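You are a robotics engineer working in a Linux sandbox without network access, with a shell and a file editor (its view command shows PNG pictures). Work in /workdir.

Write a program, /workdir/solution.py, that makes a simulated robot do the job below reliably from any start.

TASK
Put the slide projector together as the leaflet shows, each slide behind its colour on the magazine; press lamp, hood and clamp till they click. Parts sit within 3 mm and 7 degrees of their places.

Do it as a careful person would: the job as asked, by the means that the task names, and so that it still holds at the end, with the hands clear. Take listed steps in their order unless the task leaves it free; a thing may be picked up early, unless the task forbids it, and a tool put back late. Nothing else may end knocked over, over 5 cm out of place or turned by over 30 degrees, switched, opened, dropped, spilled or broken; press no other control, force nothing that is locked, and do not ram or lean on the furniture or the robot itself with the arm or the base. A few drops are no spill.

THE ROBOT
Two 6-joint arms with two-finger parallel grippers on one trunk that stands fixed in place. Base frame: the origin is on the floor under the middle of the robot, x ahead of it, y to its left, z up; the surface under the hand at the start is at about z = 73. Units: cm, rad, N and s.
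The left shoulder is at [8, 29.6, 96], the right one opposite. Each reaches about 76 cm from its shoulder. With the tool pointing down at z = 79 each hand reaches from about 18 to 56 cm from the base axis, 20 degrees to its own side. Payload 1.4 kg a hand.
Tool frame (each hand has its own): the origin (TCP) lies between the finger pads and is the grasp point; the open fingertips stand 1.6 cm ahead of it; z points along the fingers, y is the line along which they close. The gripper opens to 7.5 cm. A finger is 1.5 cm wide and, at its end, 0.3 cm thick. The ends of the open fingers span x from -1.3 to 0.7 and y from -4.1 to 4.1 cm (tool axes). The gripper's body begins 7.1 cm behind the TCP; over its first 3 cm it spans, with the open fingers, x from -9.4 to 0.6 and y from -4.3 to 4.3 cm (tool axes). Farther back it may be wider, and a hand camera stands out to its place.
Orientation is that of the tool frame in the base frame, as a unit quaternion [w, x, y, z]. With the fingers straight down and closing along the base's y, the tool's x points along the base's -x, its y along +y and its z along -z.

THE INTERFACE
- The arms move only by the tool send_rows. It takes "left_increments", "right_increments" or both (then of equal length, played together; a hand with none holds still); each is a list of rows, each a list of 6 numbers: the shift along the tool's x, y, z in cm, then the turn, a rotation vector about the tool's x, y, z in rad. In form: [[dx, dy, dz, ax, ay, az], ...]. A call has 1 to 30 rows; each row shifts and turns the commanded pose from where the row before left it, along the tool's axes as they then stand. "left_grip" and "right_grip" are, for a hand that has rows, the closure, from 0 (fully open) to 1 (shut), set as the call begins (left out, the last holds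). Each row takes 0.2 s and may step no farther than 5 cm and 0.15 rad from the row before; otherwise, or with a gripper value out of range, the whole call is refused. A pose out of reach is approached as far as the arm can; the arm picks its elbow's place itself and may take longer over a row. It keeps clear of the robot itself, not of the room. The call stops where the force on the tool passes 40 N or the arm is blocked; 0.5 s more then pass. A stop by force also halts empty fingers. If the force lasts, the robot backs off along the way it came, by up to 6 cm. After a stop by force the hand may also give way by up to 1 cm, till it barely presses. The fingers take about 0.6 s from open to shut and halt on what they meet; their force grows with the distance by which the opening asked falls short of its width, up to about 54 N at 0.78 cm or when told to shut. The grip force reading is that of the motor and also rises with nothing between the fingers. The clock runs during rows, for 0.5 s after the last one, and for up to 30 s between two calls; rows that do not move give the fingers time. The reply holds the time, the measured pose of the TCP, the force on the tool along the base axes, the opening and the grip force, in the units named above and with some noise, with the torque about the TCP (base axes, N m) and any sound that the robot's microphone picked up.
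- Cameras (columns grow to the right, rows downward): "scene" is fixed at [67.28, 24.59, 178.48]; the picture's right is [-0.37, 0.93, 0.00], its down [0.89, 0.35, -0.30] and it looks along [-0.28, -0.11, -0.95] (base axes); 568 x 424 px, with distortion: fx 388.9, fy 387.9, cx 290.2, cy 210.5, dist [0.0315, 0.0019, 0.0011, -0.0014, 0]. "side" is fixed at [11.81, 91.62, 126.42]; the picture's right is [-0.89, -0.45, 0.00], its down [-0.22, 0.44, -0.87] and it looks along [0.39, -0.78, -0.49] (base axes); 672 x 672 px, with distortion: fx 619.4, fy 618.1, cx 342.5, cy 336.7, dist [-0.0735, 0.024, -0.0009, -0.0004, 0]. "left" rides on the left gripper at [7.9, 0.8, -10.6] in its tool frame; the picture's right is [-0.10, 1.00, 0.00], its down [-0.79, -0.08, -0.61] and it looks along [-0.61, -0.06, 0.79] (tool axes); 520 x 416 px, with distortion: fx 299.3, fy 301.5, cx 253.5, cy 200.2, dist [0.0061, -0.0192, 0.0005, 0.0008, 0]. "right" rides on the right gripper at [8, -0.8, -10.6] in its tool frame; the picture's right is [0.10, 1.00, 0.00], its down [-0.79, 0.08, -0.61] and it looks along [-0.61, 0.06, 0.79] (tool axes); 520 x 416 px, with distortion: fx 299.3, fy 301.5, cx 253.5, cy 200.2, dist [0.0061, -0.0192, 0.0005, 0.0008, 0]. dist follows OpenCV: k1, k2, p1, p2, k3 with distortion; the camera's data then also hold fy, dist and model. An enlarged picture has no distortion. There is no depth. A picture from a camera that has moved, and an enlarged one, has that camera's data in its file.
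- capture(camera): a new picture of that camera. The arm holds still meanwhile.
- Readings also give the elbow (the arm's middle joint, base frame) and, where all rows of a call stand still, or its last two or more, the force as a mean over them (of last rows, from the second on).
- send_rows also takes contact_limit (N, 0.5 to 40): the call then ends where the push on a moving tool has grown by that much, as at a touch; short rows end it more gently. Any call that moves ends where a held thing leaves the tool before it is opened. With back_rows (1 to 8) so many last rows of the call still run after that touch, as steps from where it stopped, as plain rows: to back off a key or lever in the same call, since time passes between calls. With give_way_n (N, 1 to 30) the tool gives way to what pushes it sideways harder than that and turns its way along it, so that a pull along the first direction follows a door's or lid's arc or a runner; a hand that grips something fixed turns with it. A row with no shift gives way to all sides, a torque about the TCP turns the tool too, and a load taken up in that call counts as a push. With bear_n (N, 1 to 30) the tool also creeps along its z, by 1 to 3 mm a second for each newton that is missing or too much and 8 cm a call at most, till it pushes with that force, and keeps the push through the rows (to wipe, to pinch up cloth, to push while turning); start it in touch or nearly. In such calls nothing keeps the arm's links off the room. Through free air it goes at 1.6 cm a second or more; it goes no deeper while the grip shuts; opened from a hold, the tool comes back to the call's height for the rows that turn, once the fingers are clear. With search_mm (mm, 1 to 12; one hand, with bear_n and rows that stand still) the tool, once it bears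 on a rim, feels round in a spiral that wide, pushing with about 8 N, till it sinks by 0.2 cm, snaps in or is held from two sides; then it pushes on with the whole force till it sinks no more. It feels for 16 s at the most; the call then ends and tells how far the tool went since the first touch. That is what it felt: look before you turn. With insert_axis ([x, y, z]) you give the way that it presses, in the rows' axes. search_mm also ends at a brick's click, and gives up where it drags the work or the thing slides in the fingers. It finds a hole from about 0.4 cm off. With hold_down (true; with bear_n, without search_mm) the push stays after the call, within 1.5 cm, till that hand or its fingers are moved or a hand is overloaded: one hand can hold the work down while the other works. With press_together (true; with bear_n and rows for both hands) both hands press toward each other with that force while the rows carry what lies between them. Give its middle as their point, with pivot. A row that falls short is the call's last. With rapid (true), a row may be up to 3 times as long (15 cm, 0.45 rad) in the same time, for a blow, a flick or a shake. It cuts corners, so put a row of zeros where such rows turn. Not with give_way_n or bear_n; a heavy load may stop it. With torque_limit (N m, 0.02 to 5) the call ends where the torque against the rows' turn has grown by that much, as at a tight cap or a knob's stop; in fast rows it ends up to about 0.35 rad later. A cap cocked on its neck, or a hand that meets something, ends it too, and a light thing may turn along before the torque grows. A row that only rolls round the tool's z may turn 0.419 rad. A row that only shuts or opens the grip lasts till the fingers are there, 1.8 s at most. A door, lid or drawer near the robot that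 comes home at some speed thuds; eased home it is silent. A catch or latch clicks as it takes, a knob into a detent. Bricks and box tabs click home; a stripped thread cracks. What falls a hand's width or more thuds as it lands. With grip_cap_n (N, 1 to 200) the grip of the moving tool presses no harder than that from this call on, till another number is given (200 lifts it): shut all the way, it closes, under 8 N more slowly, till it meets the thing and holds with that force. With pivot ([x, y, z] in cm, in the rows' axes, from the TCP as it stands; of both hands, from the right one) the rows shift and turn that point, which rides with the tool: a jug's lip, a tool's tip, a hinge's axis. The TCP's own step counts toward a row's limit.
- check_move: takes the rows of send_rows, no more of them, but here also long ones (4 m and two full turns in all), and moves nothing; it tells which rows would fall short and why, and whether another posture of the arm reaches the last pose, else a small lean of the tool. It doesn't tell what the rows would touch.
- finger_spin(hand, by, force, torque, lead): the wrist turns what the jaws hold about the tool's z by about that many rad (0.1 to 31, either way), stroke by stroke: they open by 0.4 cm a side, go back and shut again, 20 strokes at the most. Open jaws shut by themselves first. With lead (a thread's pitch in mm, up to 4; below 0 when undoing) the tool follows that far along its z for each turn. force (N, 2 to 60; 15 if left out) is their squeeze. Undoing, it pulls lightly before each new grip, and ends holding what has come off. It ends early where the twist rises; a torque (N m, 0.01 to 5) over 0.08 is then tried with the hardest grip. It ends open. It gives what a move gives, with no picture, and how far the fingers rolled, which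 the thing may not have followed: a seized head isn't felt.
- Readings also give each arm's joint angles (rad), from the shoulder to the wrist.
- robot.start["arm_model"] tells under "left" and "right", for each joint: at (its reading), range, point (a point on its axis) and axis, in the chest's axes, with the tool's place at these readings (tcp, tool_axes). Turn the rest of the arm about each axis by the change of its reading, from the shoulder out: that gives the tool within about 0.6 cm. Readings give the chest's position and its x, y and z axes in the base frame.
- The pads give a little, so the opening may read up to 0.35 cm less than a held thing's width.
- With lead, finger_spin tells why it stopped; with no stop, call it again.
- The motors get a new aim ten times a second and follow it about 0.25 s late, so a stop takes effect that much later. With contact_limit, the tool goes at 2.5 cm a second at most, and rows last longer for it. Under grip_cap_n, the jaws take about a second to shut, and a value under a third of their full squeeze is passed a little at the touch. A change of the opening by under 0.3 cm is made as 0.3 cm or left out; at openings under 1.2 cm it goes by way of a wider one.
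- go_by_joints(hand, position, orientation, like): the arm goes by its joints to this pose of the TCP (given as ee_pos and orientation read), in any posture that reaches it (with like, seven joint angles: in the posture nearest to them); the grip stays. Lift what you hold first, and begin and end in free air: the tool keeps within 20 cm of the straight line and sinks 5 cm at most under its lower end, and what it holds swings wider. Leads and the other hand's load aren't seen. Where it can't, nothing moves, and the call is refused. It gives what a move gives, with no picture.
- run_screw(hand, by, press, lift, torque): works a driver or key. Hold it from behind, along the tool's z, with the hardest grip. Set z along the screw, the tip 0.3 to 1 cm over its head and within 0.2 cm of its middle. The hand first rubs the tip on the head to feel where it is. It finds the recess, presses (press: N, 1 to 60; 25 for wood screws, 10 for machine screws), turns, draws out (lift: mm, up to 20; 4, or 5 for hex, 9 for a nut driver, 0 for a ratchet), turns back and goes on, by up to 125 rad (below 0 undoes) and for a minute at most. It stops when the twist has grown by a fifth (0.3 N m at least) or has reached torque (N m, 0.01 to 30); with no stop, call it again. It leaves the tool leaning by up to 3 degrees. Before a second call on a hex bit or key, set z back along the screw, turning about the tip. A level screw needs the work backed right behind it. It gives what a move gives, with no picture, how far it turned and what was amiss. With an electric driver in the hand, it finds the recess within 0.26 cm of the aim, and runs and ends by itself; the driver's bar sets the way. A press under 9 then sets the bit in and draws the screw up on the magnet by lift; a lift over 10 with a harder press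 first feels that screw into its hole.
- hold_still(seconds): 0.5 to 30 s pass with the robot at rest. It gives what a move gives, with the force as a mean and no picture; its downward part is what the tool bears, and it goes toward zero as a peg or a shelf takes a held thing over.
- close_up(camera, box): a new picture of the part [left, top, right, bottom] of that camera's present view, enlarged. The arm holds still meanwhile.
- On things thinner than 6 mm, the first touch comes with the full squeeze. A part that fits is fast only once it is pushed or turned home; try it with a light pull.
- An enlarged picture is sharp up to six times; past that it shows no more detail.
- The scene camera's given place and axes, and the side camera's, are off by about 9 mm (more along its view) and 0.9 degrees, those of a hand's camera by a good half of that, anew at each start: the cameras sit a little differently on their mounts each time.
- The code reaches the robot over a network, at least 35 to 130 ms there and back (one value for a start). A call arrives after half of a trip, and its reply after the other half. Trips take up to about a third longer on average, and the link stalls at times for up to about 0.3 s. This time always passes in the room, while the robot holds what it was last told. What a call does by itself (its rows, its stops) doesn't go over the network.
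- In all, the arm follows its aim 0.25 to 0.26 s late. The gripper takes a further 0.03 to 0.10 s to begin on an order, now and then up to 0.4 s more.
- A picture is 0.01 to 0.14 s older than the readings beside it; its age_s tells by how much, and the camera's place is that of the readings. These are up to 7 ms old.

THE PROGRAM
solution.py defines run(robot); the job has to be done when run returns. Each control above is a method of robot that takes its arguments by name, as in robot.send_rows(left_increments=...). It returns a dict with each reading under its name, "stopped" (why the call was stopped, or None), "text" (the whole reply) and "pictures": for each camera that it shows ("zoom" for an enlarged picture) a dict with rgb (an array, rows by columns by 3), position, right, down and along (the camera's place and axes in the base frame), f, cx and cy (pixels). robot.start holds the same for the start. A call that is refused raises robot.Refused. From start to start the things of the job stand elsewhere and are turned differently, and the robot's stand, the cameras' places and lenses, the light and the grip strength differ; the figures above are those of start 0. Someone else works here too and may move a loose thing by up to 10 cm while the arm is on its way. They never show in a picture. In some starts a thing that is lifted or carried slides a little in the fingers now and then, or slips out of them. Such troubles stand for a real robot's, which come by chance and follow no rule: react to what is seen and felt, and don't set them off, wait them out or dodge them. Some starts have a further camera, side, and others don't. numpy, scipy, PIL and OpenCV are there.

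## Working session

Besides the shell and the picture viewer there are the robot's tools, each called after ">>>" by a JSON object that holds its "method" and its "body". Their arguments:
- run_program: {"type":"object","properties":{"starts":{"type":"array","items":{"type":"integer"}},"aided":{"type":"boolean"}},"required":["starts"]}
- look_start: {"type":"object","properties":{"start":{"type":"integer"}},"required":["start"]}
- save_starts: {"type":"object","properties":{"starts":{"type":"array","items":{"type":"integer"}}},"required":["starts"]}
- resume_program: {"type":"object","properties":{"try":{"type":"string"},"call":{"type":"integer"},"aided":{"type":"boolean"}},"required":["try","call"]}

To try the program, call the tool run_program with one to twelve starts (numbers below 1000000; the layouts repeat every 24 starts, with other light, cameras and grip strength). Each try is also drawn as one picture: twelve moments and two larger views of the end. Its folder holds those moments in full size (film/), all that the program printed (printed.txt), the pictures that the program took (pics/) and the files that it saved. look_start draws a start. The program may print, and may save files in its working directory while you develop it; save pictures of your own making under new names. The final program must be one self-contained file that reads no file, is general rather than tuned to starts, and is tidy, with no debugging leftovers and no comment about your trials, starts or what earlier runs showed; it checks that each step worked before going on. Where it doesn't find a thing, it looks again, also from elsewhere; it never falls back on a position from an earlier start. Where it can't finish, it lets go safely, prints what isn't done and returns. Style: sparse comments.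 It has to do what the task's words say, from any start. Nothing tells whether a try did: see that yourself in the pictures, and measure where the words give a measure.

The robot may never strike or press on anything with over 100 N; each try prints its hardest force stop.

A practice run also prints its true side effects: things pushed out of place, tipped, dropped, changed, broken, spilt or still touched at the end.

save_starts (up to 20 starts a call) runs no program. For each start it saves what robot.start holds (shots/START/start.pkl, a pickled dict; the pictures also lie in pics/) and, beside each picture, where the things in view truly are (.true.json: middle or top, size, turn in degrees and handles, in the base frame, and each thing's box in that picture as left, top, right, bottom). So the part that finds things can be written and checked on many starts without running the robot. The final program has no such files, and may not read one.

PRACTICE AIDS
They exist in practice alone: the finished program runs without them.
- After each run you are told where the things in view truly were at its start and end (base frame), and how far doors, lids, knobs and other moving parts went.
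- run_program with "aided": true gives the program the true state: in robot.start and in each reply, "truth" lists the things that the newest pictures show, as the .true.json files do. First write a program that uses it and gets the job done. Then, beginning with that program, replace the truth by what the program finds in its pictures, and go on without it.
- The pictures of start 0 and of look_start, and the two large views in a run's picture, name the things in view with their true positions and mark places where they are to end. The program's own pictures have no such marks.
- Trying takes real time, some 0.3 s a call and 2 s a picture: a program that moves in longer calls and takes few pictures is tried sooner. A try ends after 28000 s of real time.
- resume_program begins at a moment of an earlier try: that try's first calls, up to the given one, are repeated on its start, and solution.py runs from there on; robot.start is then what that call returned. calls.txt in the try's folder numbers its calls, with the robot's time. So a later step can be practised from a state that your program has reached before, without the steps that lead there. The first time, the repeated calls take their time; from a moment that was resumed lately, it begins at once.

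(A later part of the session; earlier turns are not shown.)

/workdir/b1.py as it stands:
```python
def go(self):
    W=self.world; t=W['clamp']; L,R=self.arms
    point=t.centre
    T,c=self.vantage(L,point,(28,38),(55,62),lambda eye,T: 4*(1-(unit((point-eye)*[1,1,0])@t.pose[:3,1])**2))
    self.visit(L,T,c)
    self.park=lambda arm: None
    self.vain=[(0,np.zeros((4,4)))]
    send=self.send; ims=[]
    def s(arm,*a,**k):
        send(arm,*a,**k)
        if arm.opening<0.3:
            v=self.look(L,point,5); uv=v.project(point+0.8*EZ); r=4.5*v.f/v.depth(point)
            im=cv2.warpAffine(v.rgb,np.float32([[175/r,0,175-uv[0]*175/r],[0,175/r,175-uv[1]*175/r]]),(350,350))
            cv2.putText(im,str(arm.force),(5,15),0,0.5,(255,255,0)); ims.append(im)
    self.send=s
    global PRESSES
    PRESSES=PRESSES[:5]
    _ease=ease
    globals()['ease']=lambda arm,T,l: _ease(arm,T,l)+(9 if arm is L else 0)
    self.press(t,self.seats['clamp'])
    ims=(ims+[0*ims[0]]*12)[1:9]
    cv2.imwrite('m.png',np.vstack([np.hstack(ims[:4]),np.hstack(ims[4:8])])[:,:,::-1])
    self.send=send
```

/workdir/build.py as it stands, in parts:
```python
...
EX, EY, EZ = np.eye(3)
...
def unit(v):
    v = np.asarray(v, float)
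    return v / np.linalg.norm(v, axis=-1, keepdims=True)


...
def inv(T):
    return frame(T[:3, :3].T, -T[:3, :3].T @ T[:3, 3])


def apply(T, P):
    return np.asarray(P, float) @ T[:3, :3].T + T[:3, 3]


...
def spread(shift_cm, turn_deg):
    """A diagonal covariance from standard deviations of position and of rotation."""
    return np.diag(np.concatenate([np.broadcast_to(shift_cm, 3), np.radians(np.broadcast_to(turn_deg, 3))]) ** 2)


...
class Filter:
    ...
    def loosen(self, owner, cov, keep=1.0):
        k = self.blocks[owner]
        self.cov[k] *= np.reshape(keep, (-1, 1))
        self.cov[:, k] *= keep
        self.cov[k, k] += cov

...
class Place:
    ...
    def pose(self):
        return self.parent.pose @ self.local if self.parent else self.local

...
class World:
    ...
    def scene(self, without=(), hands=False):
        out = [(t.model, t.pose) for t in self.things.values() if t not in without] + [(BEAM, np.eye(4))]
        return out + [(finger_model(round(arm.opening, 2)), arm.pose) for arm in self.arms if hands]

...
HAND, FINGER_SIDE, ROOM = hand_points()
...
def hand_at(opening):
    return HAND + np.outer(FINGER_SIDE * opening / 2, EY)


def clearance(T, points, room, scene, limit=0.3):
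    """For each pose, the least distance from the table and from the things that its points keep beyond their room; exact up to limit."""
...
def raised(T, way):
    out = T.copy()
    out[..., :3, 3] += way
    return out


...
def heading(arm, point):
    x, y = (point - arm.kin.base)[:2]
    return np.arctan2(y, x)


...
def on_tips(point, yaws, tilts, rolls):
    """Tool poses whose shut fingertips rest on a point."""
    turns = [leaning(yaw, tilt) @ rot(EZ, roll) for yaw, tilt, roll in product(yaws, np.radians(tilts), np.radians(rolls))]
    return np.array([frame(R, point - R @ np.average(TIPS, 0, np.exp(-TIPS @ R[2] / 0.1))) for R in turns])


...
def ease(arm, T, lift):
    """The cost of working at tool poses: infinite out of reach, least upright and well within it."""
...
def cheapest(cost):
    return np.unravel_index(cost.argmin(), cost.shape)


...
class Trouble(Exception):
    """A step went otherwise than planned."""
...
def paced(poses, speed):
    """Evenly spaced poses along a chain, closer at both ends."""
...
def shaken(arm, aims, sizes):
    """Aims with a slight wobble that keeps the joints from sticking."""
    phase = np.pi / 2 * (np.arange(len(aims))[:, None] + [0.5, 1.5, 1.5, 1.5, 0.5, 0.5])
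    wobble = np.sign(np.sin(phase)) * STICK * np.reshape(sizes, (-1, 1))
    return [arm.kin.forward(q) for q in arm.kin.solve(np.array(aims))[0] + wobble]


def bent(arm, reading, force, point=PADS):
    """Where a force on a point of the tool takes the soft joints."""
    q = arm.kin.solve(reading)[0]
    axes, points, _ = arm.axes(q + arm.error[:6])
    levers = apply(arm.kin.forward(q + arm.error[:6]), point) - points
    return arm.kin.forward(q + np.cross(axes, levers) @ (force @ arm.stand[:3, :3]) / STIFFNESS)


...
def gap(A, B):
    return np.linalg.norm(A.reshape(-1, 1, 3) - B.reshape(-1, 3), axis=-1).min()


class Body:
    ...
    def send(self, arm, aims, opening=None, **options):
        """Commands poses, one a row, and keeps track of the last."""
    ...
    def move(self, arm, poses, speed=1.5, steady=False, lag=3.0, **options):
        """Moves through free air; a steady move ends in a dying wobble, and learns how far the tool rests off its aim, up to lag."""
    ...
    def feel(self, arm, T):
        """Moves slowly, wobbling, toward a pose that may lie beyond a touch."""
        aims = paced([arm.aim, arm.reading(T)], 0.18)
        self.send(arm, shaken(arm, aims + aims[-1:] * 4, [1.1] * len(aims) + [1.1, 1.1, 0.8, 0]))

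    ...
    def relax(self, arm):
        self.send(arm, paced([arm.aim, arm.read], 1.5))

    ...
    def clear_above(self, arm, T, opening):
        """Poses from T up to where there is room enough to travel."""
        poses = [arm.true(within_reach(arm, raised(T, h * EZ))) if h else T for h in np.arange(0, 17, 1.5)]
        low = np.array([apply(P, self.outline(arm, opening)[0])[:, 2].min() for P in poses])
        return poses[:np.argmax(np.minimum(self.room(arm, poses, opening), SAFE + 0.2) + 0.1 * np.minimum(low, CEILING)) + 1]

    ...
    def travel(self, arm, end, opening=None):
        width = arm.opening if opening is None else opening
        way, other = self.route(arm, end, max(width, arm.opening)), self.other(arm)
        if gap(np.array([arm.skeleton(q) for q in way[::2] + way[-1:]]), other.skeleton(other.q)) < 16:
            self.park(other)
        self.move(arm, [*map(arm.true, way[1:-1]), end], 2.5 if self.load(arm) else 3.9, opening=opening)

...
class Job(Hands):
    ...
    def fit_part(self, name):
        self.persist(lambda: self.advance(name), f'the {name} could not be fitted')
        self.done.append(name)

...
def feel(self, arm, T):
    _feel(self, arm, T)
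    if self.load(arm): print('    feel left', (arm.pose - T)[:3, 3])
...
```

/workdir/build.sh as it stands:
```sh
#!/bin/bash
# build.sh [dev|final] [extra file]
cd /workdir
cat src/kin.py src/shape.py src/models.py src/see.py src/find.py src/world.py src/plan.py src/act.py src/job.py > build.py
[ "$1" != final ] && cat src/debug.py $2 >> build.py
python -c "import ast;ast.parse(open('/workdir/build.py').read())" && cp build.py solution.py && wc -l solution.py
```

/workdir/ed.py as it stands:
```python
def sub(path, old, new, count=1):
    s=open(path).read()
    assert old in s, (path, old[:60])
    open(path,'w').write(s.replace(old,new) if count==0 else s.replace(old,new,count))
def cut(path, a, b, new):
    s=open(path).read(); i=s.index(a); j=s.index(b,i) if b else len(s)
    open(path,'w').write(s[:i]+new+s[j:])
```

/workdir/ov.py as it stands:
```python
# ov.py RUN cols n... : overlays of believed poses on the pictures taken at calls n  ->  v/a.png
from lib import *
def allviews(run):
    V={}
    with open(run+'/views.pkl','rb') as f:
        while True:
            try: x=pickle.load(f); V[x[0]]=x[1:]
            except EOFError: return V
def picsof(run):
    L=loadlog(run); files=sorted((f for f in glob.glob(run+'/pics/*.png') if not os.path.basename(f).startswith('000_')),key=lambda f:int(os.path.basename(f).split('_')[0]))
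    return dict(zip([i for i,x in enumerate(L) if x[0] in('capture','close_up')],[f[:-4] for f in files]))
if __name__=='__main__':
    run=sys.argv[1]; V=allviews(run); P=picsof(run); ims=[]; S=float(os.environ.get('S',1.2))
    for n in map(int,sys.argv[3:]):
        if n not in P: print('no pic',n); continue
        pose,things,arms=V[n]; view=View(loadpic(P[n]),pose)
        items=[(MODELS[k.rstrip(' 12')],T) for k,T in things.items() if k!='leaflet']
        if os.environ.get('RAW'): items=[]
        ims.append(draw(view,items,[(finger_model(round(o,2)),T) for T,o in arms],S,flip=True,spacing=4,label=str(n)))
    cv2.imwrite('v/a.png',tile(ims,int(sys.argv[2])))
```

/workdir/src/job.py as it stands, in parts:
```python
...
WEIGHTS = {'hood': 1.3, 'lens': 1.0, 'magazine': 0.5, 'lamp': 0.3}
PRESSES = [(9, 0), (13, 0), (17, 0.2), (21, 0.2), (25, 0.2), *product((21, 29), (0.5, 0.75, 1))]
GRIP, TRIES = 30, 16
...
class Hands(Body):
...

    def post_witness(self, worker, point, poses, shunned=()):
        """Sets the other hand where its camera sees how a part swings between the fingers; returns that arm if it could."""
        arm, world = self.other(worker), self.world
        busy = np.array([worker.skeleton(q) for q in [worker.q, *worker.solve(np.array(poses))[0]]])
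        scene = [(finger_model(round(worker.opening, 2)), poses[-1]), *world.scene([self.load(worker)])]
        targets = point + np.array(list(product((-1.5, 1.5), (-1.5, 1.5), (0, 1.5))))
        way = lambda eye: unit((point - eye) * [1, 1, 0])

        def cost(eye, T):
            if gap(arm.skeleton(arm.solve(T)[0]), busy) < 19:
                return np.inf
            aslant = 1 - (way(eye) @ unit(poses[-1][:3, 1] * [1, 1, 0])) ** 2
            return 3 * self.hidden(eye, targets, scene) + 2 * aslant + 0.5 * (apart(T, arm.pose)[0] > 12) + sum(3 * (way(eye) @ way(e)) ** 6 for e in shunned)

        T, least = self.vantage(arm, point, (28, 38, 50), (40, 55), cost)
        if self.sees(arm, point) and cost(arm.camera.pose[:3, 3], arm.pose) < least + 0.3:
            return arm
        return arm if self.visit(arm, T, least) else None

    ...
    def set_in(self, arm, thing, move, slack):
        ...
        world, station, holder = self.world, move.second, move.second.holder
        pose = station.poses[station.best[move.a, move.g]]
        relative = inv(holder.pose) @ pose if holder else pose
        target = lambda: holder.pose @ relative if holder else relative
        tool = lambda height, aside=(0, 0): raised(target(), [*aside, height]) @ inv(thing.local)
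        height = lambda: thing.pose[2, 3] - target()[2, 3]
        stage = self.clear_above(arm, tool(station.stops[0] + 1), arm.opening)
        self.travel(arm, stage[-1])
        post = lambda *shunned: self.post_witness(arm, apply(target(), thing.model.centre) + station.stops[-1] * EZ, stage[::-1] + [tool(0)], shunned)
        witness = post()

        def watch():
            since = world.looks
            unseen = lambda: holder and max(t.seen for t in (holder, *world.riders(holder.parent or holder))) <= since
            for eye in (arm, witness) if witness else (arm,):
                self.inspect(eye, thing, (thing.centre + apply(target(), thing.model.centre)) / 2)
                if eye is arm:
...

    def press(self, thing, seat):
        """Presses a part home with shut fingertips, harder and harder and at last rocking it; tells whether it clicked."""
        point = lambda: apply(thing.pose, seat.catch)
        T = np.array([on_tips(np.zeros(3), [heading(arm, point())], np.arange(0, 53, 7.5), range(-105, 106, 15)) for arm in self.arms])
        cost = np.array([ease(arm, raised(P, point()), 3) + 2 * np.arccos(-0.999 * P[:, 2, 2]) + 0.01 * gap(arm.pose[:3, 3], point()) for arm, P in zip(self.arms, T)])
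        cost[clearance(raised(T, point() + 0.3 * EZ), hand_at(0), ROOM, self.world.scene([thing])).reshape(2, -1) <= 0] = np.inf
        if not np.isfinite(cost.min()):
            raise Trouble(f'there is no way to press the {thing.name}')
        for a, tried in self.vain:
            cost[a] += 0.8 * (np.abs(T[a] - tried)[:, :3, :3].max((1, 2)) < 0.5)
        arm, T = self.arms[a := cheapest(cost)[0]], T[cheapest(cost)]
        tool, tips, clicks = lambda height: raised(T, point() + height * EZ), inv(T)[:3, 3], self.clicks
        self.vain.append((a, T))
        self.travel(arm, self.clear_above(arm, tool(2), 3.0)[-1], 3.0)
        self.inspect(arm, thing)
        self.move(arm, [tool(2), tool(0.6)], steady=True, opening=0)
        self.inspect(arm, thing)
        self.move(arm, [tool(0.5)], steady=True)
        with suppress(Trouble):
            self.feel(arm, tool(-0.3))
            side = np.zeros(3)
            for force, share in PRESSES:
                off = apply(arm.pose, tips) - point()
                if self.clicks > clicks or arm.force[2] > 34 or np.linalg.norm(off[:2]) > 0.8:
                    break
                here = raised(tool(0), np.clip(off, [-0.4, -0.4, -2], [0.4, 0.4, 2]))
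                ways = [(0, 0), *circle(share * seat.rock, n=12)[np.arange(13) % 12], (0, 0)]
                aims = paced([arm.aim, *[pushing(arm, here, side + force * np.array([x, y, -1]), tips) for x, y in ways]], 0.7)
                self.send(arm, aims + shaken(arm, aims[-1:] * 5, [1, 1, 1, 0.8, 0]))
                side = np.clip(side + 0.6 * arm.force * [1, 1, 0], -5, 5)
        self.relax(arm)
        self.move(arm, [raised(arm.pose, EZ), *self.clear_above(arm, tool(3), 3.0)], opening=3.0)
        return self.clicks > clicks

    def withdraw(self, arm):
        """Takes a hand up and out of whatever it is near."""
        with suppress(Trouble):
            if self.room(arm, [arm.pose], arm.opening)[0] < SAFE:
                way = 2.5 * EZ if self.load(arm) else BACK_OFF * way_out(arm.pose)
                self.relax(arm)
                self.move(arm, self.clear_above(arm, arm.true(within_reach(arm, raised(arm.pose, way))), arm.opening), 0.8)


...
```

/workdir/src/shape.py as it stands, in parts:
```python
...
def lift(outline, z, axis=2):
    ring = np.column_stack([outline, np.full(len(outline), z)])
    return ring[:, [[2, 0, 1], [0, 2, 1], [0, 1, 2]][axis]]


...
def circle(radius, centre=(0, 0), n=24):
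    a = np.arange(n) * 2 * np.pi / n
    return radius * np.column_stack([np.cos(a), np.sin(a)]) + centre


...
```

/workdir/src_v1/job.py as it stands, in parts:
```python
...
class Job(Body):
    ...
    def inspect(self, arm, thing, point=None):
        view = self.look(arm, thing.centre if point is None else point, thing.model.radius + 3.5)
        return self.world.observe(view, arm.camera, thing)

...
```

View /workdir/runs/032_start110/m.png

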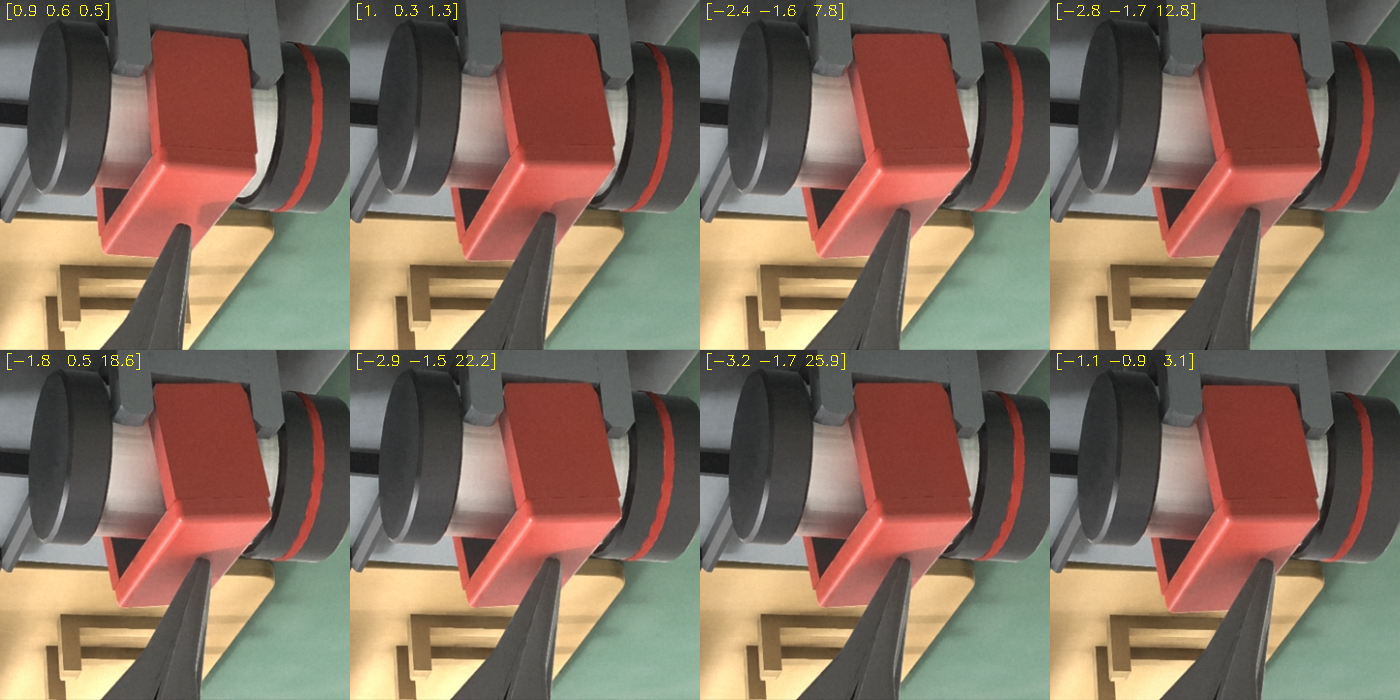

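```bash
cd /workdir && export OMP_NUM_THREADS=1 OPENBLAS_NUM_THREADS=1 && cat > p.py <<'EOF'
from ed import *
J='src/job.py'
sub(J,"def post_witness(self, worker, point, poses, shunned=()):","def post_witness(self, worker, point, poses, line, shunned=()):")
sub(J,"Sets the other hand where its camera sees how a part swings between the fingers; returns","Sets the other hand where its camera sees a point along some line; returns")
sub(J,"unit(poses[-1][:3, 1] * [1, 1, 0])","unit(line * [1, 1, 0])")
sub(J,"stage[::-1] + [tool(0)], shunned)","stage[::-1] + [tool(0)], tool(0)[:3, 1], shunned)")
sub(J,"PRESSES = [(9, 0), (13, 0), (17, 0.2), (21, 0.2), (25, 0.2), *product((21, 29), (0.5, 0.75, 1))]",
      "PRESSES = [(6, 0), (11, 0), (15, 0), (19, 0.2), (22, 0.2), (22, 0.5), (26, 0.2), (26, 0.5), (22, 0.75), (22, 1), (30, 0.2), (30, 0.75)]")
cut(J,"    def press(","    def withdraw(",'''    def press(self, thing, seat):
        """Presses a part home with shut fingertips, harder and harder and against the way that it leans; tells whether it clicked."""
        world, clicks = self.world, self.clicks
        point = lambda: apply(world[seat.holder].pose @ seat.pose, seat.catch)
        lean = lambda: apply(thing.pose, seat.catch) - point()
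        T = np.array([on_tips(np.zeros(3), [heading(arm, point())], np.arange(0, 53, 7.5), range(-105, 106, 15)) for arm in self.arms])
        cost = np.array([ease(arm, raised(P, point()), 3) + 2 * np.arccos(-0.999 * P[:, 2, 2]) + 0.01 * gap(arm.pose[:3, 3], point()) for arm, P in zip(self.arms, T)])
        cost[clearance(raised(T, point() + 0.3 * EZ), hand_at(0), ROOM, world.scene([thing])).reshape(2, -1) <= 0] = np.inf
        if not np.isfinite(cost.min()):
            raise Trouble(f'there is no way to press the {thing.name}')
        a, k = cheapest(cost + sum(0.8 * (np.abs(T - tried).max((2, 3)) < 0.5) for tried in self.vain))
        arm, tips, slant = self.arms[a], inv(T[a, k])[:3, 3], np.zeros(3)
        tool = lambda height: raised(T[a, k], point() + lean() * [0.5, 0.5, 1] + height * EZ)
        self.vain.append(T[a, k])
        self.travel(arm, self.clear_above(arm, tool(2), 3.0)[-1], 3.0)
        witness = self.post_witness(arm, point(), [tool(0)], world[seat.holder].pose[:3, 1])
        self.inspect(arm, thing)
        self.move(arm, [tool(2), tool(0.7)], steady=True, opening=0)
        self.inspect(arm, thing)
        self.move(arm, [tool(0.6)], steady=True)
        with suppress(Trouble):
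            self.feel(arm, tool(0))
            for force, share in PRESSES:
                aim = bent(arm, arm.aim, np.clip(force * (slant - EZ) + arm.force, -7, 7), tips)
                ring = [bent(arm, aim, way, tips) for way in lift(circle(force * share * seat.rock, n=12), 0)]
                aims = paced([arm.aim, aim, *ring, ring[0], aim], 0.5)
                self.send(arm, aims + shaken(arm, [aim] * 5, [1.2, 1.2, 1.2, 0.8, 0]))
                world.filter.loosen(thing, spread(0.02, [2.5, 2.5, 0]))
                if self.clicks > clicks or arm.force[2] > 35 or np.linalg.norm((apply(arm.pose, tips) - point())[:2]) > 1.1:
                    break
                if witness and self.inspect(witness, thing).fair:
                    slant = np.clip(slant - 0.2 * lean() * [1, 1, 0], -0.25, 0.25)
        self.relax(arm)
        self.move(arm, [raised(arm.pose, EZ), *self.clear_above(arm, tool(3), 3.0)], opening=3.0)
        return self.clicks > clicks

''')
EOF
python p.py; sed -i "s/cv2.putText(im,str(arm.force),/cv2.putText(im,str(arm.force)+str((apply(t.pose,SEATS[t.name].catch)-apply(W['projector'].pose@SEATS[t.name].pose,SEATS[t.name].catch))[:2]),/; s/PRESSES=PRESSES\[:5\]/PRESSES=PRESSES[:7]/; /T,c=self.vantage/d; /self.visit/d; /self.vain/d; /self.park/d" b1.py; python resume.py 030_start110 414 b1.py
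```

```text
2726 solution.py
```

>>> {"method": "resume_program", "body": {"try": "030_start110", "call": 414}}

```text
start 110: the program ran to its end; ended at 958 s after 30 calls; force stops 0; side effects: none; picture: runs/033_start110/film.png
truly, at the start (base frame, cm): slide projector middle [54.0, 0.5, 77.8], turned -4.0 degrees; lamp mirror middle [44.4, 40.1, 76.3], turned -90.0 degrees; condenser middle [43.8, 37.4, 75.8], turned -102.0 degrees; heat filter middle [44.3, 25.0, 76.3], turned -90.0 degrees; condenser middle [53.6, 39.1, 76.3], turned -60.0 degrees; projection lens middle [64.9, -17.8, 76.0], turned -164.0 degrees; slide magazine middle [52.8, -27.8, 75.1], turned -91.0 degrees; green slide middle [42.8, -27.4, 76.3], turned -91.0 degrees; red slide middle [42.9, -18.4, 76.3], turned -91.0 degrees; white slide middle [42.7, -36.4, 76.3], turned -91.0 degrees; blue slide middle [42.8, -30.4, 76.3], turned -91.0 degrees; yellow slide middle [42.9, -24.4, 76.3], turned -91.0 degrees; purple slide middle [42.8, -33.4, 76.3], turned -91.0 degrees; orange slide middle [42.9, -21.4, 76.3], turned -91.0 degrees; projector lamp middle [46.3, 21.7, 74.9], turned -135.0 degrees; lamp hood middle [61.0, 22.0, 78.1], turned -130.0 degrees
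truly, at the end (base frame, cm): slide projector middle [50.3, -2.5, 77.8], turned -5.0 degrees; projection lens middle [59.6, 0.8, 79.3], turned -4.0 degrees; slide magazine middle [52.8, -27.8, 75.1], turned -91.0 degrees; green slide middle [42.8, -27.4, 76.3], turned -91.0 degrees; red slide middle [42.9, -18.4, 76.3], turned -91.0 degrees; white slide middle [42.7, -36.4, 76.3], turned -91.0 degrees; blue slide middle [42.8, -30.4, 76.3], turned -91.0 degrees; yellow slide middle [42.9, -24.4, 76.3], turned -91.0 degrees; purple slide middle [42.8, -33.4, 76.3], turned -91.0 degrees; orange slide middle [42.9, -21.4, 76.3], turned -91.0 degrees; lamp hood middle [44.8, 2.0, 80.3], turned -5.0 degrees; lens clamp middle [59.0, 0.8, 80.2], turned -5.0 degrees
Not done: clamp, magazine, red, orange, yellow, green, blue, purple, white
cpu 3 calls 30
```

View /workdir/runs/033_start110/m.png

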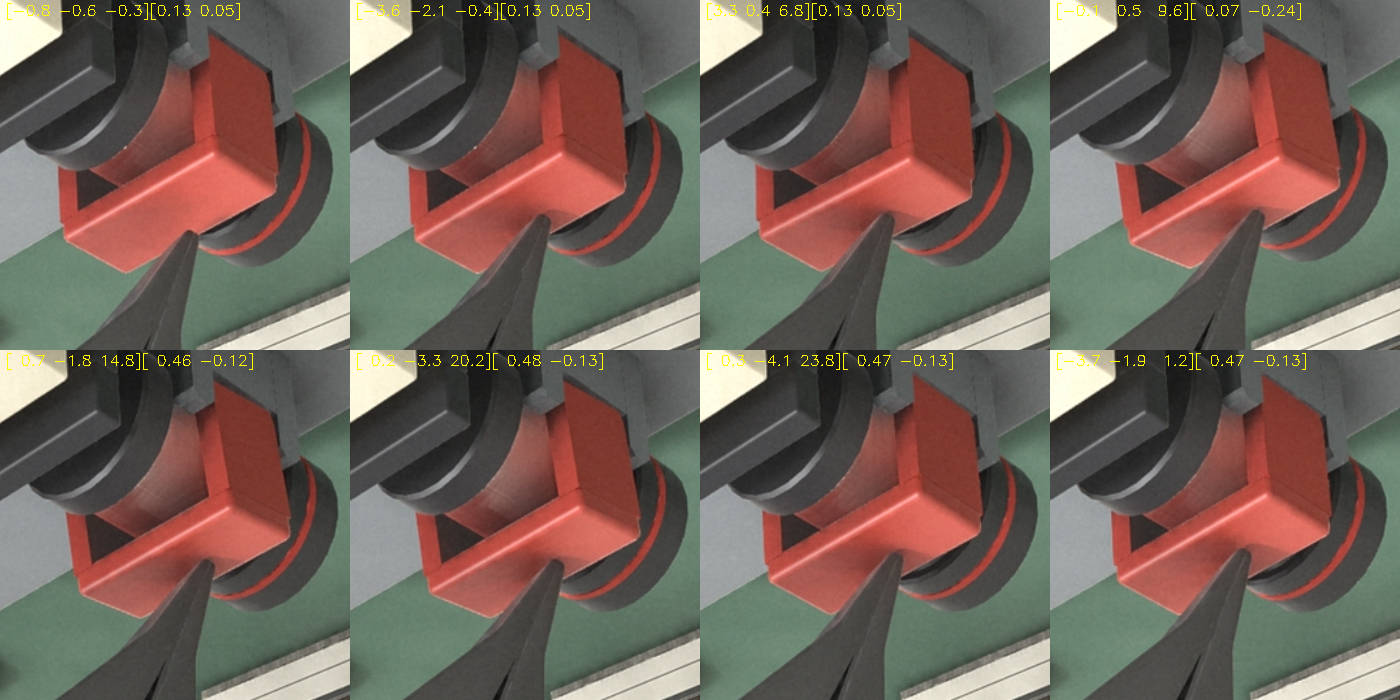

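```bash
cd /workdir && export OMP_NUM_THREADS=1 OPENBLAS_NUM_THREADS=1 && cat runs/033_start110/trace.txt | cut -c1-170 | head -40; cat zoomov.py; W=650 R=1.3 python zoomov.py runs/030_start110 clamp 2 417 419
```

```text
  press
    #1 t=903.2 l n=20 [13.68, 60.38, 101.5] F[0.1, 0.0, 1.2] op=7.46/0.0 
    #2 t=907.4 r n=18 [58.52, 1.22, 87.96] F[-1.8, -0.6, -0.3] op=3.0/0.1 
  post_witness (call 2)
    #3 t=912.0 l n=20 [37.91, 20.5, 104.56] F[-0.1, 0.2, 0.1] op=7.46/0.0 
    @4 r   projector 0.65/675/c1 d=0.08,0.2;  *clamp 0.62/113/c3 d=0.08,0.1
    #5 t=916.0 r n=16 [58.71, 0.97, 84.99] F[0.8, -0.1, -0.8] op=0.0/34.0 
    @7 r   projector 0.64/763/c0 d=0.10,0.1;  *clamp 0.56/101/c1 d=0.04,0.1
    #8 t=919.7 r n=14 [58.8, 1.1, 84.93] F[-0.8, -0.6, -0.3] op=0.0/33.7 
    #10 t=921.9 r n=8 [58.83, 1.2, 84.4] F[-3.6, -2.1, -0.4] op=0.0/33.6 
    #12 t=926.3 r n=19 [58.6, 1.03, 84.06] F[3.3, 0.4, 6.8] op=0.0/33.9 
    @14 l   projector 0.64/390/c0 d=0.16,0.2;   slide tra 0.66/134/c1 d=0.02,0.0;   hood 0.81/166/c2 d=0.04,0.1;  *clamp 0.57/133/c9 d=0.05,4.1
    #15 t=929.1 r n=9 [59.22, 0.86, 83.92] F[-0.1, 0.5, 9.6] op=0.0/33.4 
    @17 l   projector 0.64/396/c0 d=0.02,0.0;   slide tra 0.63/151/c1 d=0.01,0.0;   hood 0.81/169/c2 d=0.02,0.1;  *clamp 0.58/136/c9 d=0.02,6.1
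    #18 t=932.8 r n=13 [58.93, 1.21, 83.72] F[0.7, -1.8, 14.8] op=0.0/33.8 
    @20 l   projector 0.64/398/c0 d=0.02,0.0;   slide tra 0.63/142/c0 d=0.01,0.0;   hood 0.82/165/c1 d=0.02,0.0;  *clamp 0.59/132/c5 d=0.03,0.3
    #21 t=937.4 r n=18 [58.74, 1.23, 83.44] F[0.2, -3.3, 20.2] op=0.0/33.7 
    @23 l   projector 0.65/393/c0 d=0.02,0.0;   slide tra 0.65/128/c0 d=0.01,0.0;   hood 0.82/163/c1 d=0.01,0.0;  *clamp 0.59/125/c4 d=0.03,0.3
    #24 t=941.9 r n=18 [58.16, 1.29, 83.07] F[0.3, -4.1, 23.8] op=0.0/33.3  heard: snap
    #26 t=945.1 r n=13 [58.55, 1.45, 84.23] F[-3.7, -1.9, 1.2] op=0.0/33.5 
    #28 t=946.5 r n=4 [58.76, 0.94, 87.05] F[-3.4, -2.0, -1.1] op=3.0/0.1 
  clicked True
  finish (call 28)
    #29 t=951.1 l n=20 [13.78, 60.45, 101.21] F[0.8, 0.5, 0.9] op=7.46/0.1 
    #30 t=957.5 r n=29 [13.57, -60.79, 100.83] F[-0.7, -0.3, 0.0] op=3.0/0.0 
Not done: clamp, magazine, red, orange, yellow, green, blue, purple, white
cpu 3 calls 30
# zoomov.py RUN thing cols n... : enlarged crops around a thing with its believed outline
from ov import *
run,name=sys.argv[1:3]; V=allviews(run); P=picsof(run); ims=[]; W=int(os.environ.get('W',420))
for n in map(int,sys.argv[4:]):
    pose,things,arms=V[n]; p=loadpic(P[n]); view=View(p,pose); M=MODELS[name.rstrip(' 12')]
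    c=apply(things[name],M.centre); r=float(os.environ.get('R',1.15))*M.radius*view.f/view.depth(c); uv=view.project(c); k=W/2/r
    rgb=cv2.warpAffine(p['rgb'],np.array([[k,0,W/2-k*uv[0]],[0,k,W/2-k*uv[1]]]),(W,W),flags=cv2.INTER_CUBIC)
    v=View(dict(rgb=rgb,f=view.f*k,cx=W/2+k*(view.c[0]-uv[0]),cy=W/2+k*(view.c[1]-uv[1])),pose)
    items=[(M,things[name])]+[(MODELS[q.rstrip(' 12')],T) for q,T in things.items() if q not in('leaflet',name)]
    ims.append(draw(v,[] if os.environ.get('RAW') else items+[(finger_model(round(o,2)),T) for T,o in arms],[],1,flip=True,spacing=5,label=str(n)))
cv2.imwrite('v/a.png',tile(ims,int(sys.argv[3])))
```

View /workdir/v/a.png

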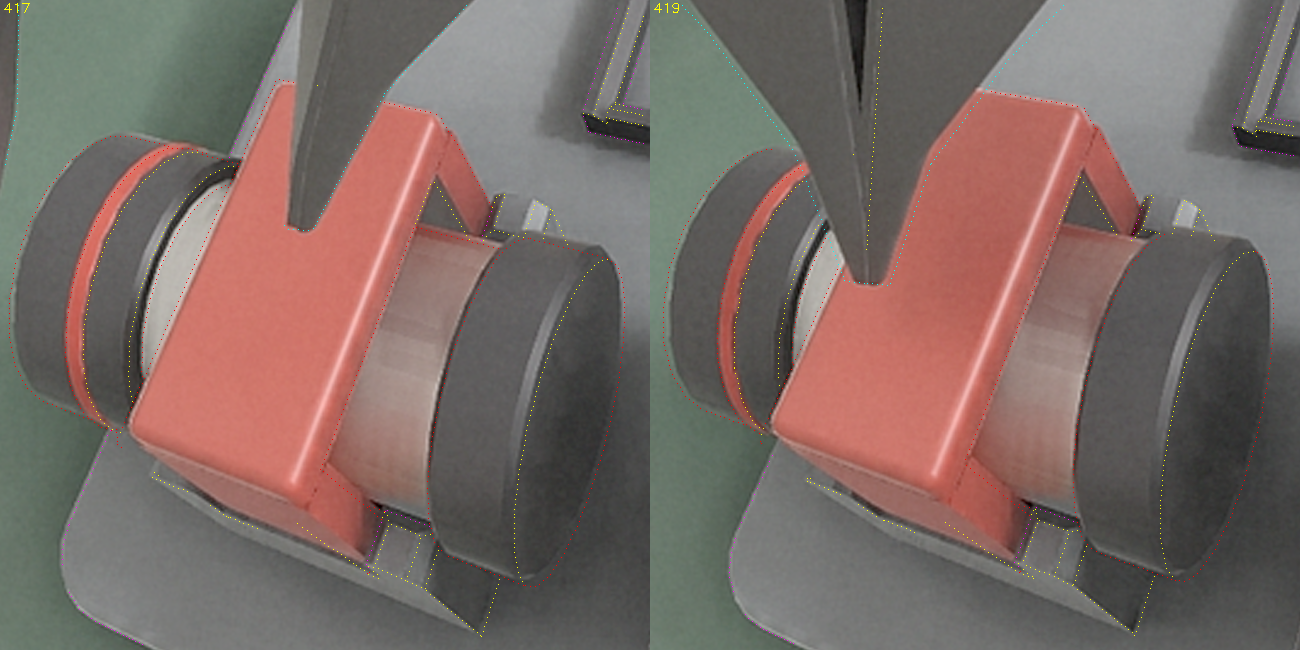

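```bash
cd /workdir && export OMP_NUM_THREADS=1 OPENBLAS_NUM_THREADS=1 && cat > p.py <<'EOF'
from ed import *
J='src/job.py'
sub(J,"arm, tips, slant = self.arms[a], inv(T[a, k])[:3, 3], np.zeros(3)","arm, tips, slant, push = self.arms[a], inv(T[a, k])[:3, 3], np.zeros(3), np.zeros(3)")
sub(J,"point() + lean() * [0.5, 0.5, 1] + height * EZ)","point() + lean() * [0.5, 0.5, 1] - T[a, k, :3, 2] * [0.5, 0.5, 0] + height * EZ)")
sub(J,'''                aim = bent(arm, arm.aim, np.clip(force * (slant - EZ) + arm.force, -7, 7), tips)
''','''                wanting = np.clip(push + arm.force, -5, 5) * [0.35, 0.35, 0.8] * push.any()
                aim, push = bent(arm, arm.aim, force * (slant - EZ) - push + wanting, tips), force * (slant - EZ)
''')
sub(J,"slant - 0.2 * lean()","slant - 0.25 * lean()")
EOF
python p.py; python resume.py 030_start110 414 b1.py
```

```text
2727 solution.py
```

>>> {"method": "resume_program", "body": {"try": "030_start110", "call": 414}}

```text
start 110: the program ran to its end; ended at 951 s after 27 calls; force stops 0; side effects: none; picture: runs/034_start110/film.png
truly, at the start (base frame, cm): slide projector middle [54.0, 0.5, 77.8], turned -4.0 degrees; lamp mirror middle [44.4, 40.1, 76.3], turned -90.0 degrees; condenser middle [43.8, 37.4, 75.8], turned -102.0 degrees; heat filter middle [44.3, 25.0, 76.3], turned -90.0 degrees; condenser middle [53.6, 39.1, 76.3], turned -60.0 degrees; projection lens middle [64.9, -17.8, 76.0], turned -164.0 degrees; slide magazine middle [52.8, -27.8, 75.1], turned -91.0 degrees; green slide middle [42.8, -27.4, 76.3], turned -91.0 degrees; red slide middle [42.9, -18.4, 76.3], turned -91.0 degrees; white slide middle [42.7, -36.4, 76.3], turned -91.0 degrees; blue slide middle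 [42.8, -30.4, 76.3], turned -91.0 degrees; yellow slide middle [42.9, -24.4, 76.3], turned -91.0 degrees; purple slide middle [42.8, -33.4, 76.3], turned -91.0 degrees; orange slide middle [42.9, -21.4, 76.3], turned -91.0 degrees; projector lamp middle [46.3, 21.7, 74.9], turned -135.0 degrees; lamp hood middle [61.0, 22.0, 78.1], turned -130.0 degrees
truly, at the end (base frame, cm): slide projector middle [50.3, -2.5, 77.8], turned -5.0 degrees; projection lens middle [59.6, 0.8, 79.3], turned -4.0 degrees; slide magazine middle [52.8, -27.8, 75.1], turned -91.0 degrees; green slide middle [42.8, -27.4, 76.3], turned -91.0 degrees; red slide middle [42.9, -18.4, 76.3], turned -91.0 degrees; white slide middle [42.7, -36.4, 76.3], turned -91.0 degrees; blue slide middle [42.8, -30.4, 76.3], turned -91.0 degrees; yellow slide middle [42.9, -24.4, 76.3], turned -91.0 degrees; purple slide middle [42.8, -33.4, 76.3], turned -91.0 degrees; orange slide middle [42.9, -21.4, 76.3], turned -91.0 degrees; lamp hood middle [44.8, 2.0, 80.3], turned -5.0 degrees; lens clamp middle [59.0, 0.8, 80.2], turned -4.0 degrees
Not done: clamp, magazine, red, orange, yellow, green, blue, purple, white
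cpu 3 calls 27
```

```bash
cd /workdir && export OMP_NUM_THREADS=1 OPENBLAS_NUM_THREADS=1 && cat runs/034_start110/trace.txt | sed 's/ projector.*\*/ */' | cut -c1-130 | sed -n 9,30p; cat > b2.py <<'EOF'
def go(self):
    self.fit_part('lamp')
EOF
sed -n '/#84 /,/#92 /p' runs/023_start70/trace.txt | cut -c1-120; python resume.py 023_start70 88 b2.py
```

```text
    #8 t=919.7 r n=14 [58.65, 1.06, 84.9] F[0.2, -0.9, 0.8] op=0.0/33.8 
    #10 t=921.9 r n=8 [58.65, 1.07, 84.39] F[-3.4, -1.1, 0.1] op=0.0/33.4 
    #12 t=925.3 r n=14 [58.79, 0.85, 84.16] F[0.0, -1.1, 5.8] op=0.0/33.9 
    @14 l   *clamp 0.70/103/c1 d=0.55,3.7
    #15 t=928.8 r n=13 [58.78, 1.12, 83.94] F[2.7, -0.3, 10.1] op=0.0/33.4 
    @17 l   *clamp 0.72/107/c1 d=0.12,3.1
    #18 t=932.1 r n=12 [58.53, 1.27, 83.72] F[-0.4, -4.7, 15.0] op=0.0/33.8 
    @20 l   *clamp 0.71/106/c0 d=0.06,0.3
    #21 t=936.2 r n=16 [58.12, 1.36, 83.49] F[-0.2, -7.0, 20.2] op=0.0/33.6  heard: snap
    #23 t=939.1 r n=11 [58.68, 1.22, 84.33] F[2.7, 1.1, 1.5] op=0.0/33.6 
    #25 t=940.5 r n=4 [58.71, 0.9, 86.64] F[2.7, 0.6, 0.2] op=3.0/0.0 
  clicked True
  finish (call 25)
    #26 t=945.1 l n=20 [13.74, 60.5, 101.48] F[0.6, 1.3, 0.4] op=7.46/0.1 
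    #27 t=951.3 r n=28 [13.49, -60.85, 101.16] F[0.2, -0.2, -0.4] op=3.0/0.0 
Not done: clamp, magazine, red, orange, yellow, green, blue, purple, white
cpu 3 calls 27
    #84 t=186.6 l n=7 [55.84, 10.05, 88.45] F[-0.6, -0.2, -0.9] op=2.71/0.0 
    @85 r   projector 0.59/839/c0 d=0.01,0.0;   optics tr 0.56/268/c1 d=0.04,0.1;   hood? 0.46/66/c0 d=0.00,0.0;  *lamp 
    #86 t=190.3 l n=12 [54.45, 12.07, 86.46] F[-2.7, 0.6, -1.7] op=7.49/0.0 
    @87 l   projector 0.51/900/c0 d=0.19,0.2;   lens 0.50/84/c1 d=0.06,0.2;  *lamp 0.66/118/c2 d=0.04,0.3
  in_seat True [0.01 0.14 0.2 ] [-8.1   4.01  3.14]
  press
    #88 t=195.8 l n=20 [58.76, 9.22, 87.32] F[-1.3, 0.9, -0.4] op=3.0/0.0 
    @89 l   projector 0.49/900/c0 d=0.08,0.0;   optics tr 0.59/209/c1 d=0.03,0.1;  *lamp 0.66/69/c1 d=0.02,0.1
    #90 t=200.5 l n=17 [58.84, 9.29, 84.09] F[-0.5, 0.3, 0.4] op=0.0/25.9 
    @91 l   projector 0.51/900/c0 d=0.10,0.1;   optics tr 0.58/226/c1 d=0.03,0.1;  *lamp 0.65/62/c0 d=0.01,0.1
    #92 t=204.8 l n=14 [58.88, 9.11, 84.13] F[0.4, 0.2, 0.0] op=0.0/25.8 
2710 solution.py
```

>>> {"method": "resume_program", "body": {"try": "023_start70", "call": 88}}

```text
start 70: the program ran to its end; ended at 235 s after 20 calls; force stops 0; side effects: none; picture: runs/035_start70/film.png
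truly, at the start (base frame, cm): slide projector middle [62.5, 2.4, 77.8], turned -97.0 degrees; lamp mirror middle [49.0, 37.5, 76.3], turned -90.0 degrees; condenser middle [48.6, 43.6, 73.7], turned 6.0 degrees; heat filter middle [49.0, 22.5, 76.3], turned -90.0 degrees; condenser middle [61.1, 43.8, 73.8], turned 90.0 degrees; projection lens middle [77.8, -7.6, 75.2], turned 159.0 degrees; slide magazine middle [59.0, -28.3, 75.1], turned -90.0 degrees; green slide middle [49.0, -28.0, 76.3], turned -90.0 degrees; red slide middle [49.0, -19.0, 76.3], turned -90.0 degrees; white slide middle [49.0, -37.0, 76.3], turned -90.0 degrees; blue slide middle [49.0, -31.0, 76.3], turned -90.0 degrees; yellow slide middle [49.0, -25.0, 76.3], turned -90.0 degrees; purple slide middle [49.0, -34.0, 76.3], turned -90.0 degrees; orange slide middle [49.0, -22.0, 76.3], turned -90.0 degrees; projector lamp middle [51.6, 25.5, 74.9], turned 91.0 degrees; lamp hood middle [74.2, 30.6, 78.1], turned 42.0 degrees
truly, at the end (base frame, cm): slide projector middle [54.0, 2.2, 77.8], turned -100.0 degrees; lamp mirror middle [49.0, 37.5, 76.3], turned -90.0 degrees; condenser middle [48.6, 43.6, 73.7], turned 6.0 degrees; heat filter middle [49.0, 22.5, 76.3], turned -90.0 degrees; condenser middle [61.1, 43.8, 73.8], turned 90.0 degrees; projection lens middle [77.8, -7.6, 75.2], turned 159.0 degrees; slide magazine middle [59.0, -28.3, 75.1], turned -90.0 degrees; green slide middle [49.0, -28.0, 76.3], turned -90.0 degrees; red slide middle [49.0, -19.0, 76.3], turned -90.0 degrees; white slide middle [49.0, -37.0, 76.3], turned -90.0 degrees; blue slide middle [49.0, -31.0, 76.3], turned -90.0 degrees; yellow slide middle [49.0, -25.0, 76.3], turned -90.0 degrees; purple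 slide middle [49.0, -34.0, 76.3], turned -90.0 degrees; orange slide middle [49.0, -22.0, 76.3], turned -90.0 degrees; projector lamp middle [59.3, 9.5, 79.0], turned 156.0 degrees; lamp hood middle [74.2, 30.6, 78.1], turned 42.0 degrees
Not done: mirror, condenser 1, condenser 2, filter, hood, lens, clamp, magazine, red, orange, yellow, green, blue, purple, white
cpu 3 calls 20
```

```bash
cd /workdir && export OMP_NUM_THREADS=1 OPENBLAS_NUM_THREADS=1 && cat runs/035_start70/trace.txt | sed 's/ projector.*\*/ */' | cut -c1-130 | head -50
```

```text
 == lamp (call 0, t=0)
    @1 l   *lamp 0.66/70/c1 d=0.02,0.1
    @2 r   *lamp 0.77/97/c1 d=0.01,0.1
  in_seat True [0.01 0.14 0.17] [-8.09  4.01  3.14]
  press
    #3 t=197.9 l n=1 [58.53, 9.16, 86.68] F[-1.9, 0.8, -0.1] op=3.0/0.2 
  post_witness (call 3)
    #4 t=199.9 r n=6 [35.14, -6.6, 104.9] F[1.4, 0.4, 1.2] op=7.49/0.1 
    @5 l   *lamp 0.65/70/c1 d=0.01,0.1
    #6 t=204.1 l n=16 [58.65, 9.34, 84.36] F[-0.1, 0.3, 0.7] op=0.0/25.8 
    @7 l   *lamp 0.65/63/c0 d=0.01,0.1
    #8 t=207.8 l n=14 [58.59, 9.22, 84.04] F[-0.2, -0.2, -0.6] op=0.0/26.1 
    #9 t=210.1 l n=8 [58.7, 9.15, 83.7] F[0.9, -0.8, 0.8] op=0.0/26.4 
    #10 t=213.3 l n=13 [58.72, 9.34, 83.47] F[-0.5, 0.1, 6.6] op=0.0/26.6 
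    @11 r   *lamp 0.75/84/c0 d=0.01,1.0
    #12 t=216.5 l n=11 [58.84, 9.29, 83.26] F[-2.2, 1.2, 10.3] op=0.0/25.0 
    @13 r   *lamp 0.77/106/c1 d=0.04,2.5
    #14 t=219.8 l n=12 [58.3, 9.16, 83.06] F[-0.9, 1.3, 13.9] op=0.0/25.9  heard: snap
    #15 t=222.0 l n=8 [58.57, 9.11, 83.56] F[-0.1, 0.9, 0.4] op=0.0/25.4 
    #16 t=223.5 l n=4 [58.69, 9.24, 86.3] F[-0.5, -0.1, -0.9] op=3.0/0.0 
  clicked True
    @17 l   *lamp 0.66/69/c4 d=0.10,2.5
    @18 r   *lamp 0.73/95/c2 d=0.02,0.7
  in_seat True [0.06 0.08 0.6 ] [-8.03  3.96  3.08]
  finish (call 18)
    #19 t=229.8 l n=25 [13.72, 60.73, 100.88] F[0.7, 1.5, 0.8] op=3.0/0.1 
    #20 t=234.8 r n=22 [13.94, -60.06, 101.38] F[0.3, -0.7, 0.6] op=7.49/0.0 
Not done: mirror, condenser 1, condenser 2, filter, hood, lens, clamp, magazine, red, orange, yellow, green, blue, purple, white
cpu 3 calls 20
```

```bash
cd /workdir && export OMP_NUM_THREADS=1 OPENBLAS_NUM_THREADS=1 && cat > p.py <<'EOF'
from ed import *
J='src/job.py'
sub(J,"spread(0.02, [2.5, 2.5, 0])","spread([0.02, 0.02, 0.1], [2.5, 2.5, 0])")
EOF
python p.py; sed -n '/#196 /,/#222 /p' runs/030_start118/trace.txt | sed 's/ projector.*\*/ */' | cut -c1-130; python resume.py 030_start118 205
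```

```text
2710 solution.py
```

>>> {"method": "resume_program", "body": {"try": "030_start118", "call": 205}}

```text
start 118: the program ran to its end; ended at 937 s after 221 calls; force stops 0; side effects: none; picture: runs/036_start118/film.png
truly, at the start (base frame, cm): slide projector middle [62.5, 2.4, 77.8], turned -97.0 degrees; lamp mirror middle [49.0, 37.5, 76.3], turned -90.0 degrees; condenser middle [48.6, 43.6, 73.7], turned 6.0 degrees; heat filter middle [49.0, 22.5, 76.3], turned -90.0 degrees; condenser middle [61.1, 43.8, 73.8], turned 90.0 degrees; projection lens middle [77.8, -7.6, 75.2], turned 159.0 degrees; slide magazine middle [59.0, -28.3, 75.1], turned -90.0 degrees; green slide middle [49.0, -28.0, 76.3], turned -90.0 degrees; red slide middle [49.0, -19.0, 76.3], turned -90.0 degrees; white slide middle [49.0, -37.0, 76.3], turned -90.0 degrees; blue slide middle [49.0, -31.0, 76.3], turned -90.0 degrees; yellow slide middle [49.0, -25.0, 76.3], turned -90.0 degrees; purple slide middle [49.0, -34.0, 76.3], turned -90.0 degrees; orange slide middle [49.0, -22.0, 76.3], turned -90.0 degrees; projector lamp middle [51.6, 25.5, 74.9], turned 91.0 degrees; lamp hood middle [74.2, 30.6, 78.1], turned 42.0 degrees
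truly, at the end (base frame, cm): slide projector middle [49.5, 2.1, 77.8], turned -89.0 degrees; lamp mirror middle [53.3, 13.2, 79.3], turned -89.0 degrees; condenser middle [48.6, 43.6, 73.7], turned 6.0 degrees; heat filter middle [49.0, 22.5, 76.3], turned -90.0 degrees; condenser middle [53.0, 6.1, 78.5], turned 95.0 degrees; projection lens middle [77.8, -7.6, 75.2], turned 159.0 degrees; slide magazine middle [59.0, -28.3, 75.1], turned -90.0 degrees; green slide middle [49.0, -28.0, 76.3], turned -90.0 degrees; red slide middle [49.0, -19.0, 76.3], turned -90.0 degrees; white slide middle [49.0, -37.0, 76.3], turned -90.0 degrees; blue slide middle [49.0, -31.0, 76.3], turned -90.0 degrees; yellow slide middle [49.0, -25.0, 76.3], turned -90.0 degrees; purple slide middle [49.0, -34.0, 76.3], turned -90.0 degrees; orange slide middle [49.0, -22.0, 76.3], turned -90.0 degrees; projector lamp middle [53.4, 10.3, 79.0], turned -144.0 degrees; lamp hood middle [74.2, 30.6, 78.1], turned 42.0 degrees
the condenser 1 is not where it was
found condenser 1[51.9  4.2 76.6] missing []
shove condenser 1 F=5.5 [51.8  4.4 76.3] to [51.3  1.5 76.3] by -6
found condenser 1[51.9  4.2 76.7] missing []
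the condenser 1 is not where it was
found condenser 1[54.2 -4.9 77.9] missing []
the condenser 1 is not where it was
found condenser 1[51.3  4.2 78. ] missing []
the condenser 1 is nowhere to be seen
Not done: condenser 1, condenser 2, filter, hood, lens, clamp, magazine, red, orange, yellow, green, blue, purple, white
cpu 207 calls 221
```

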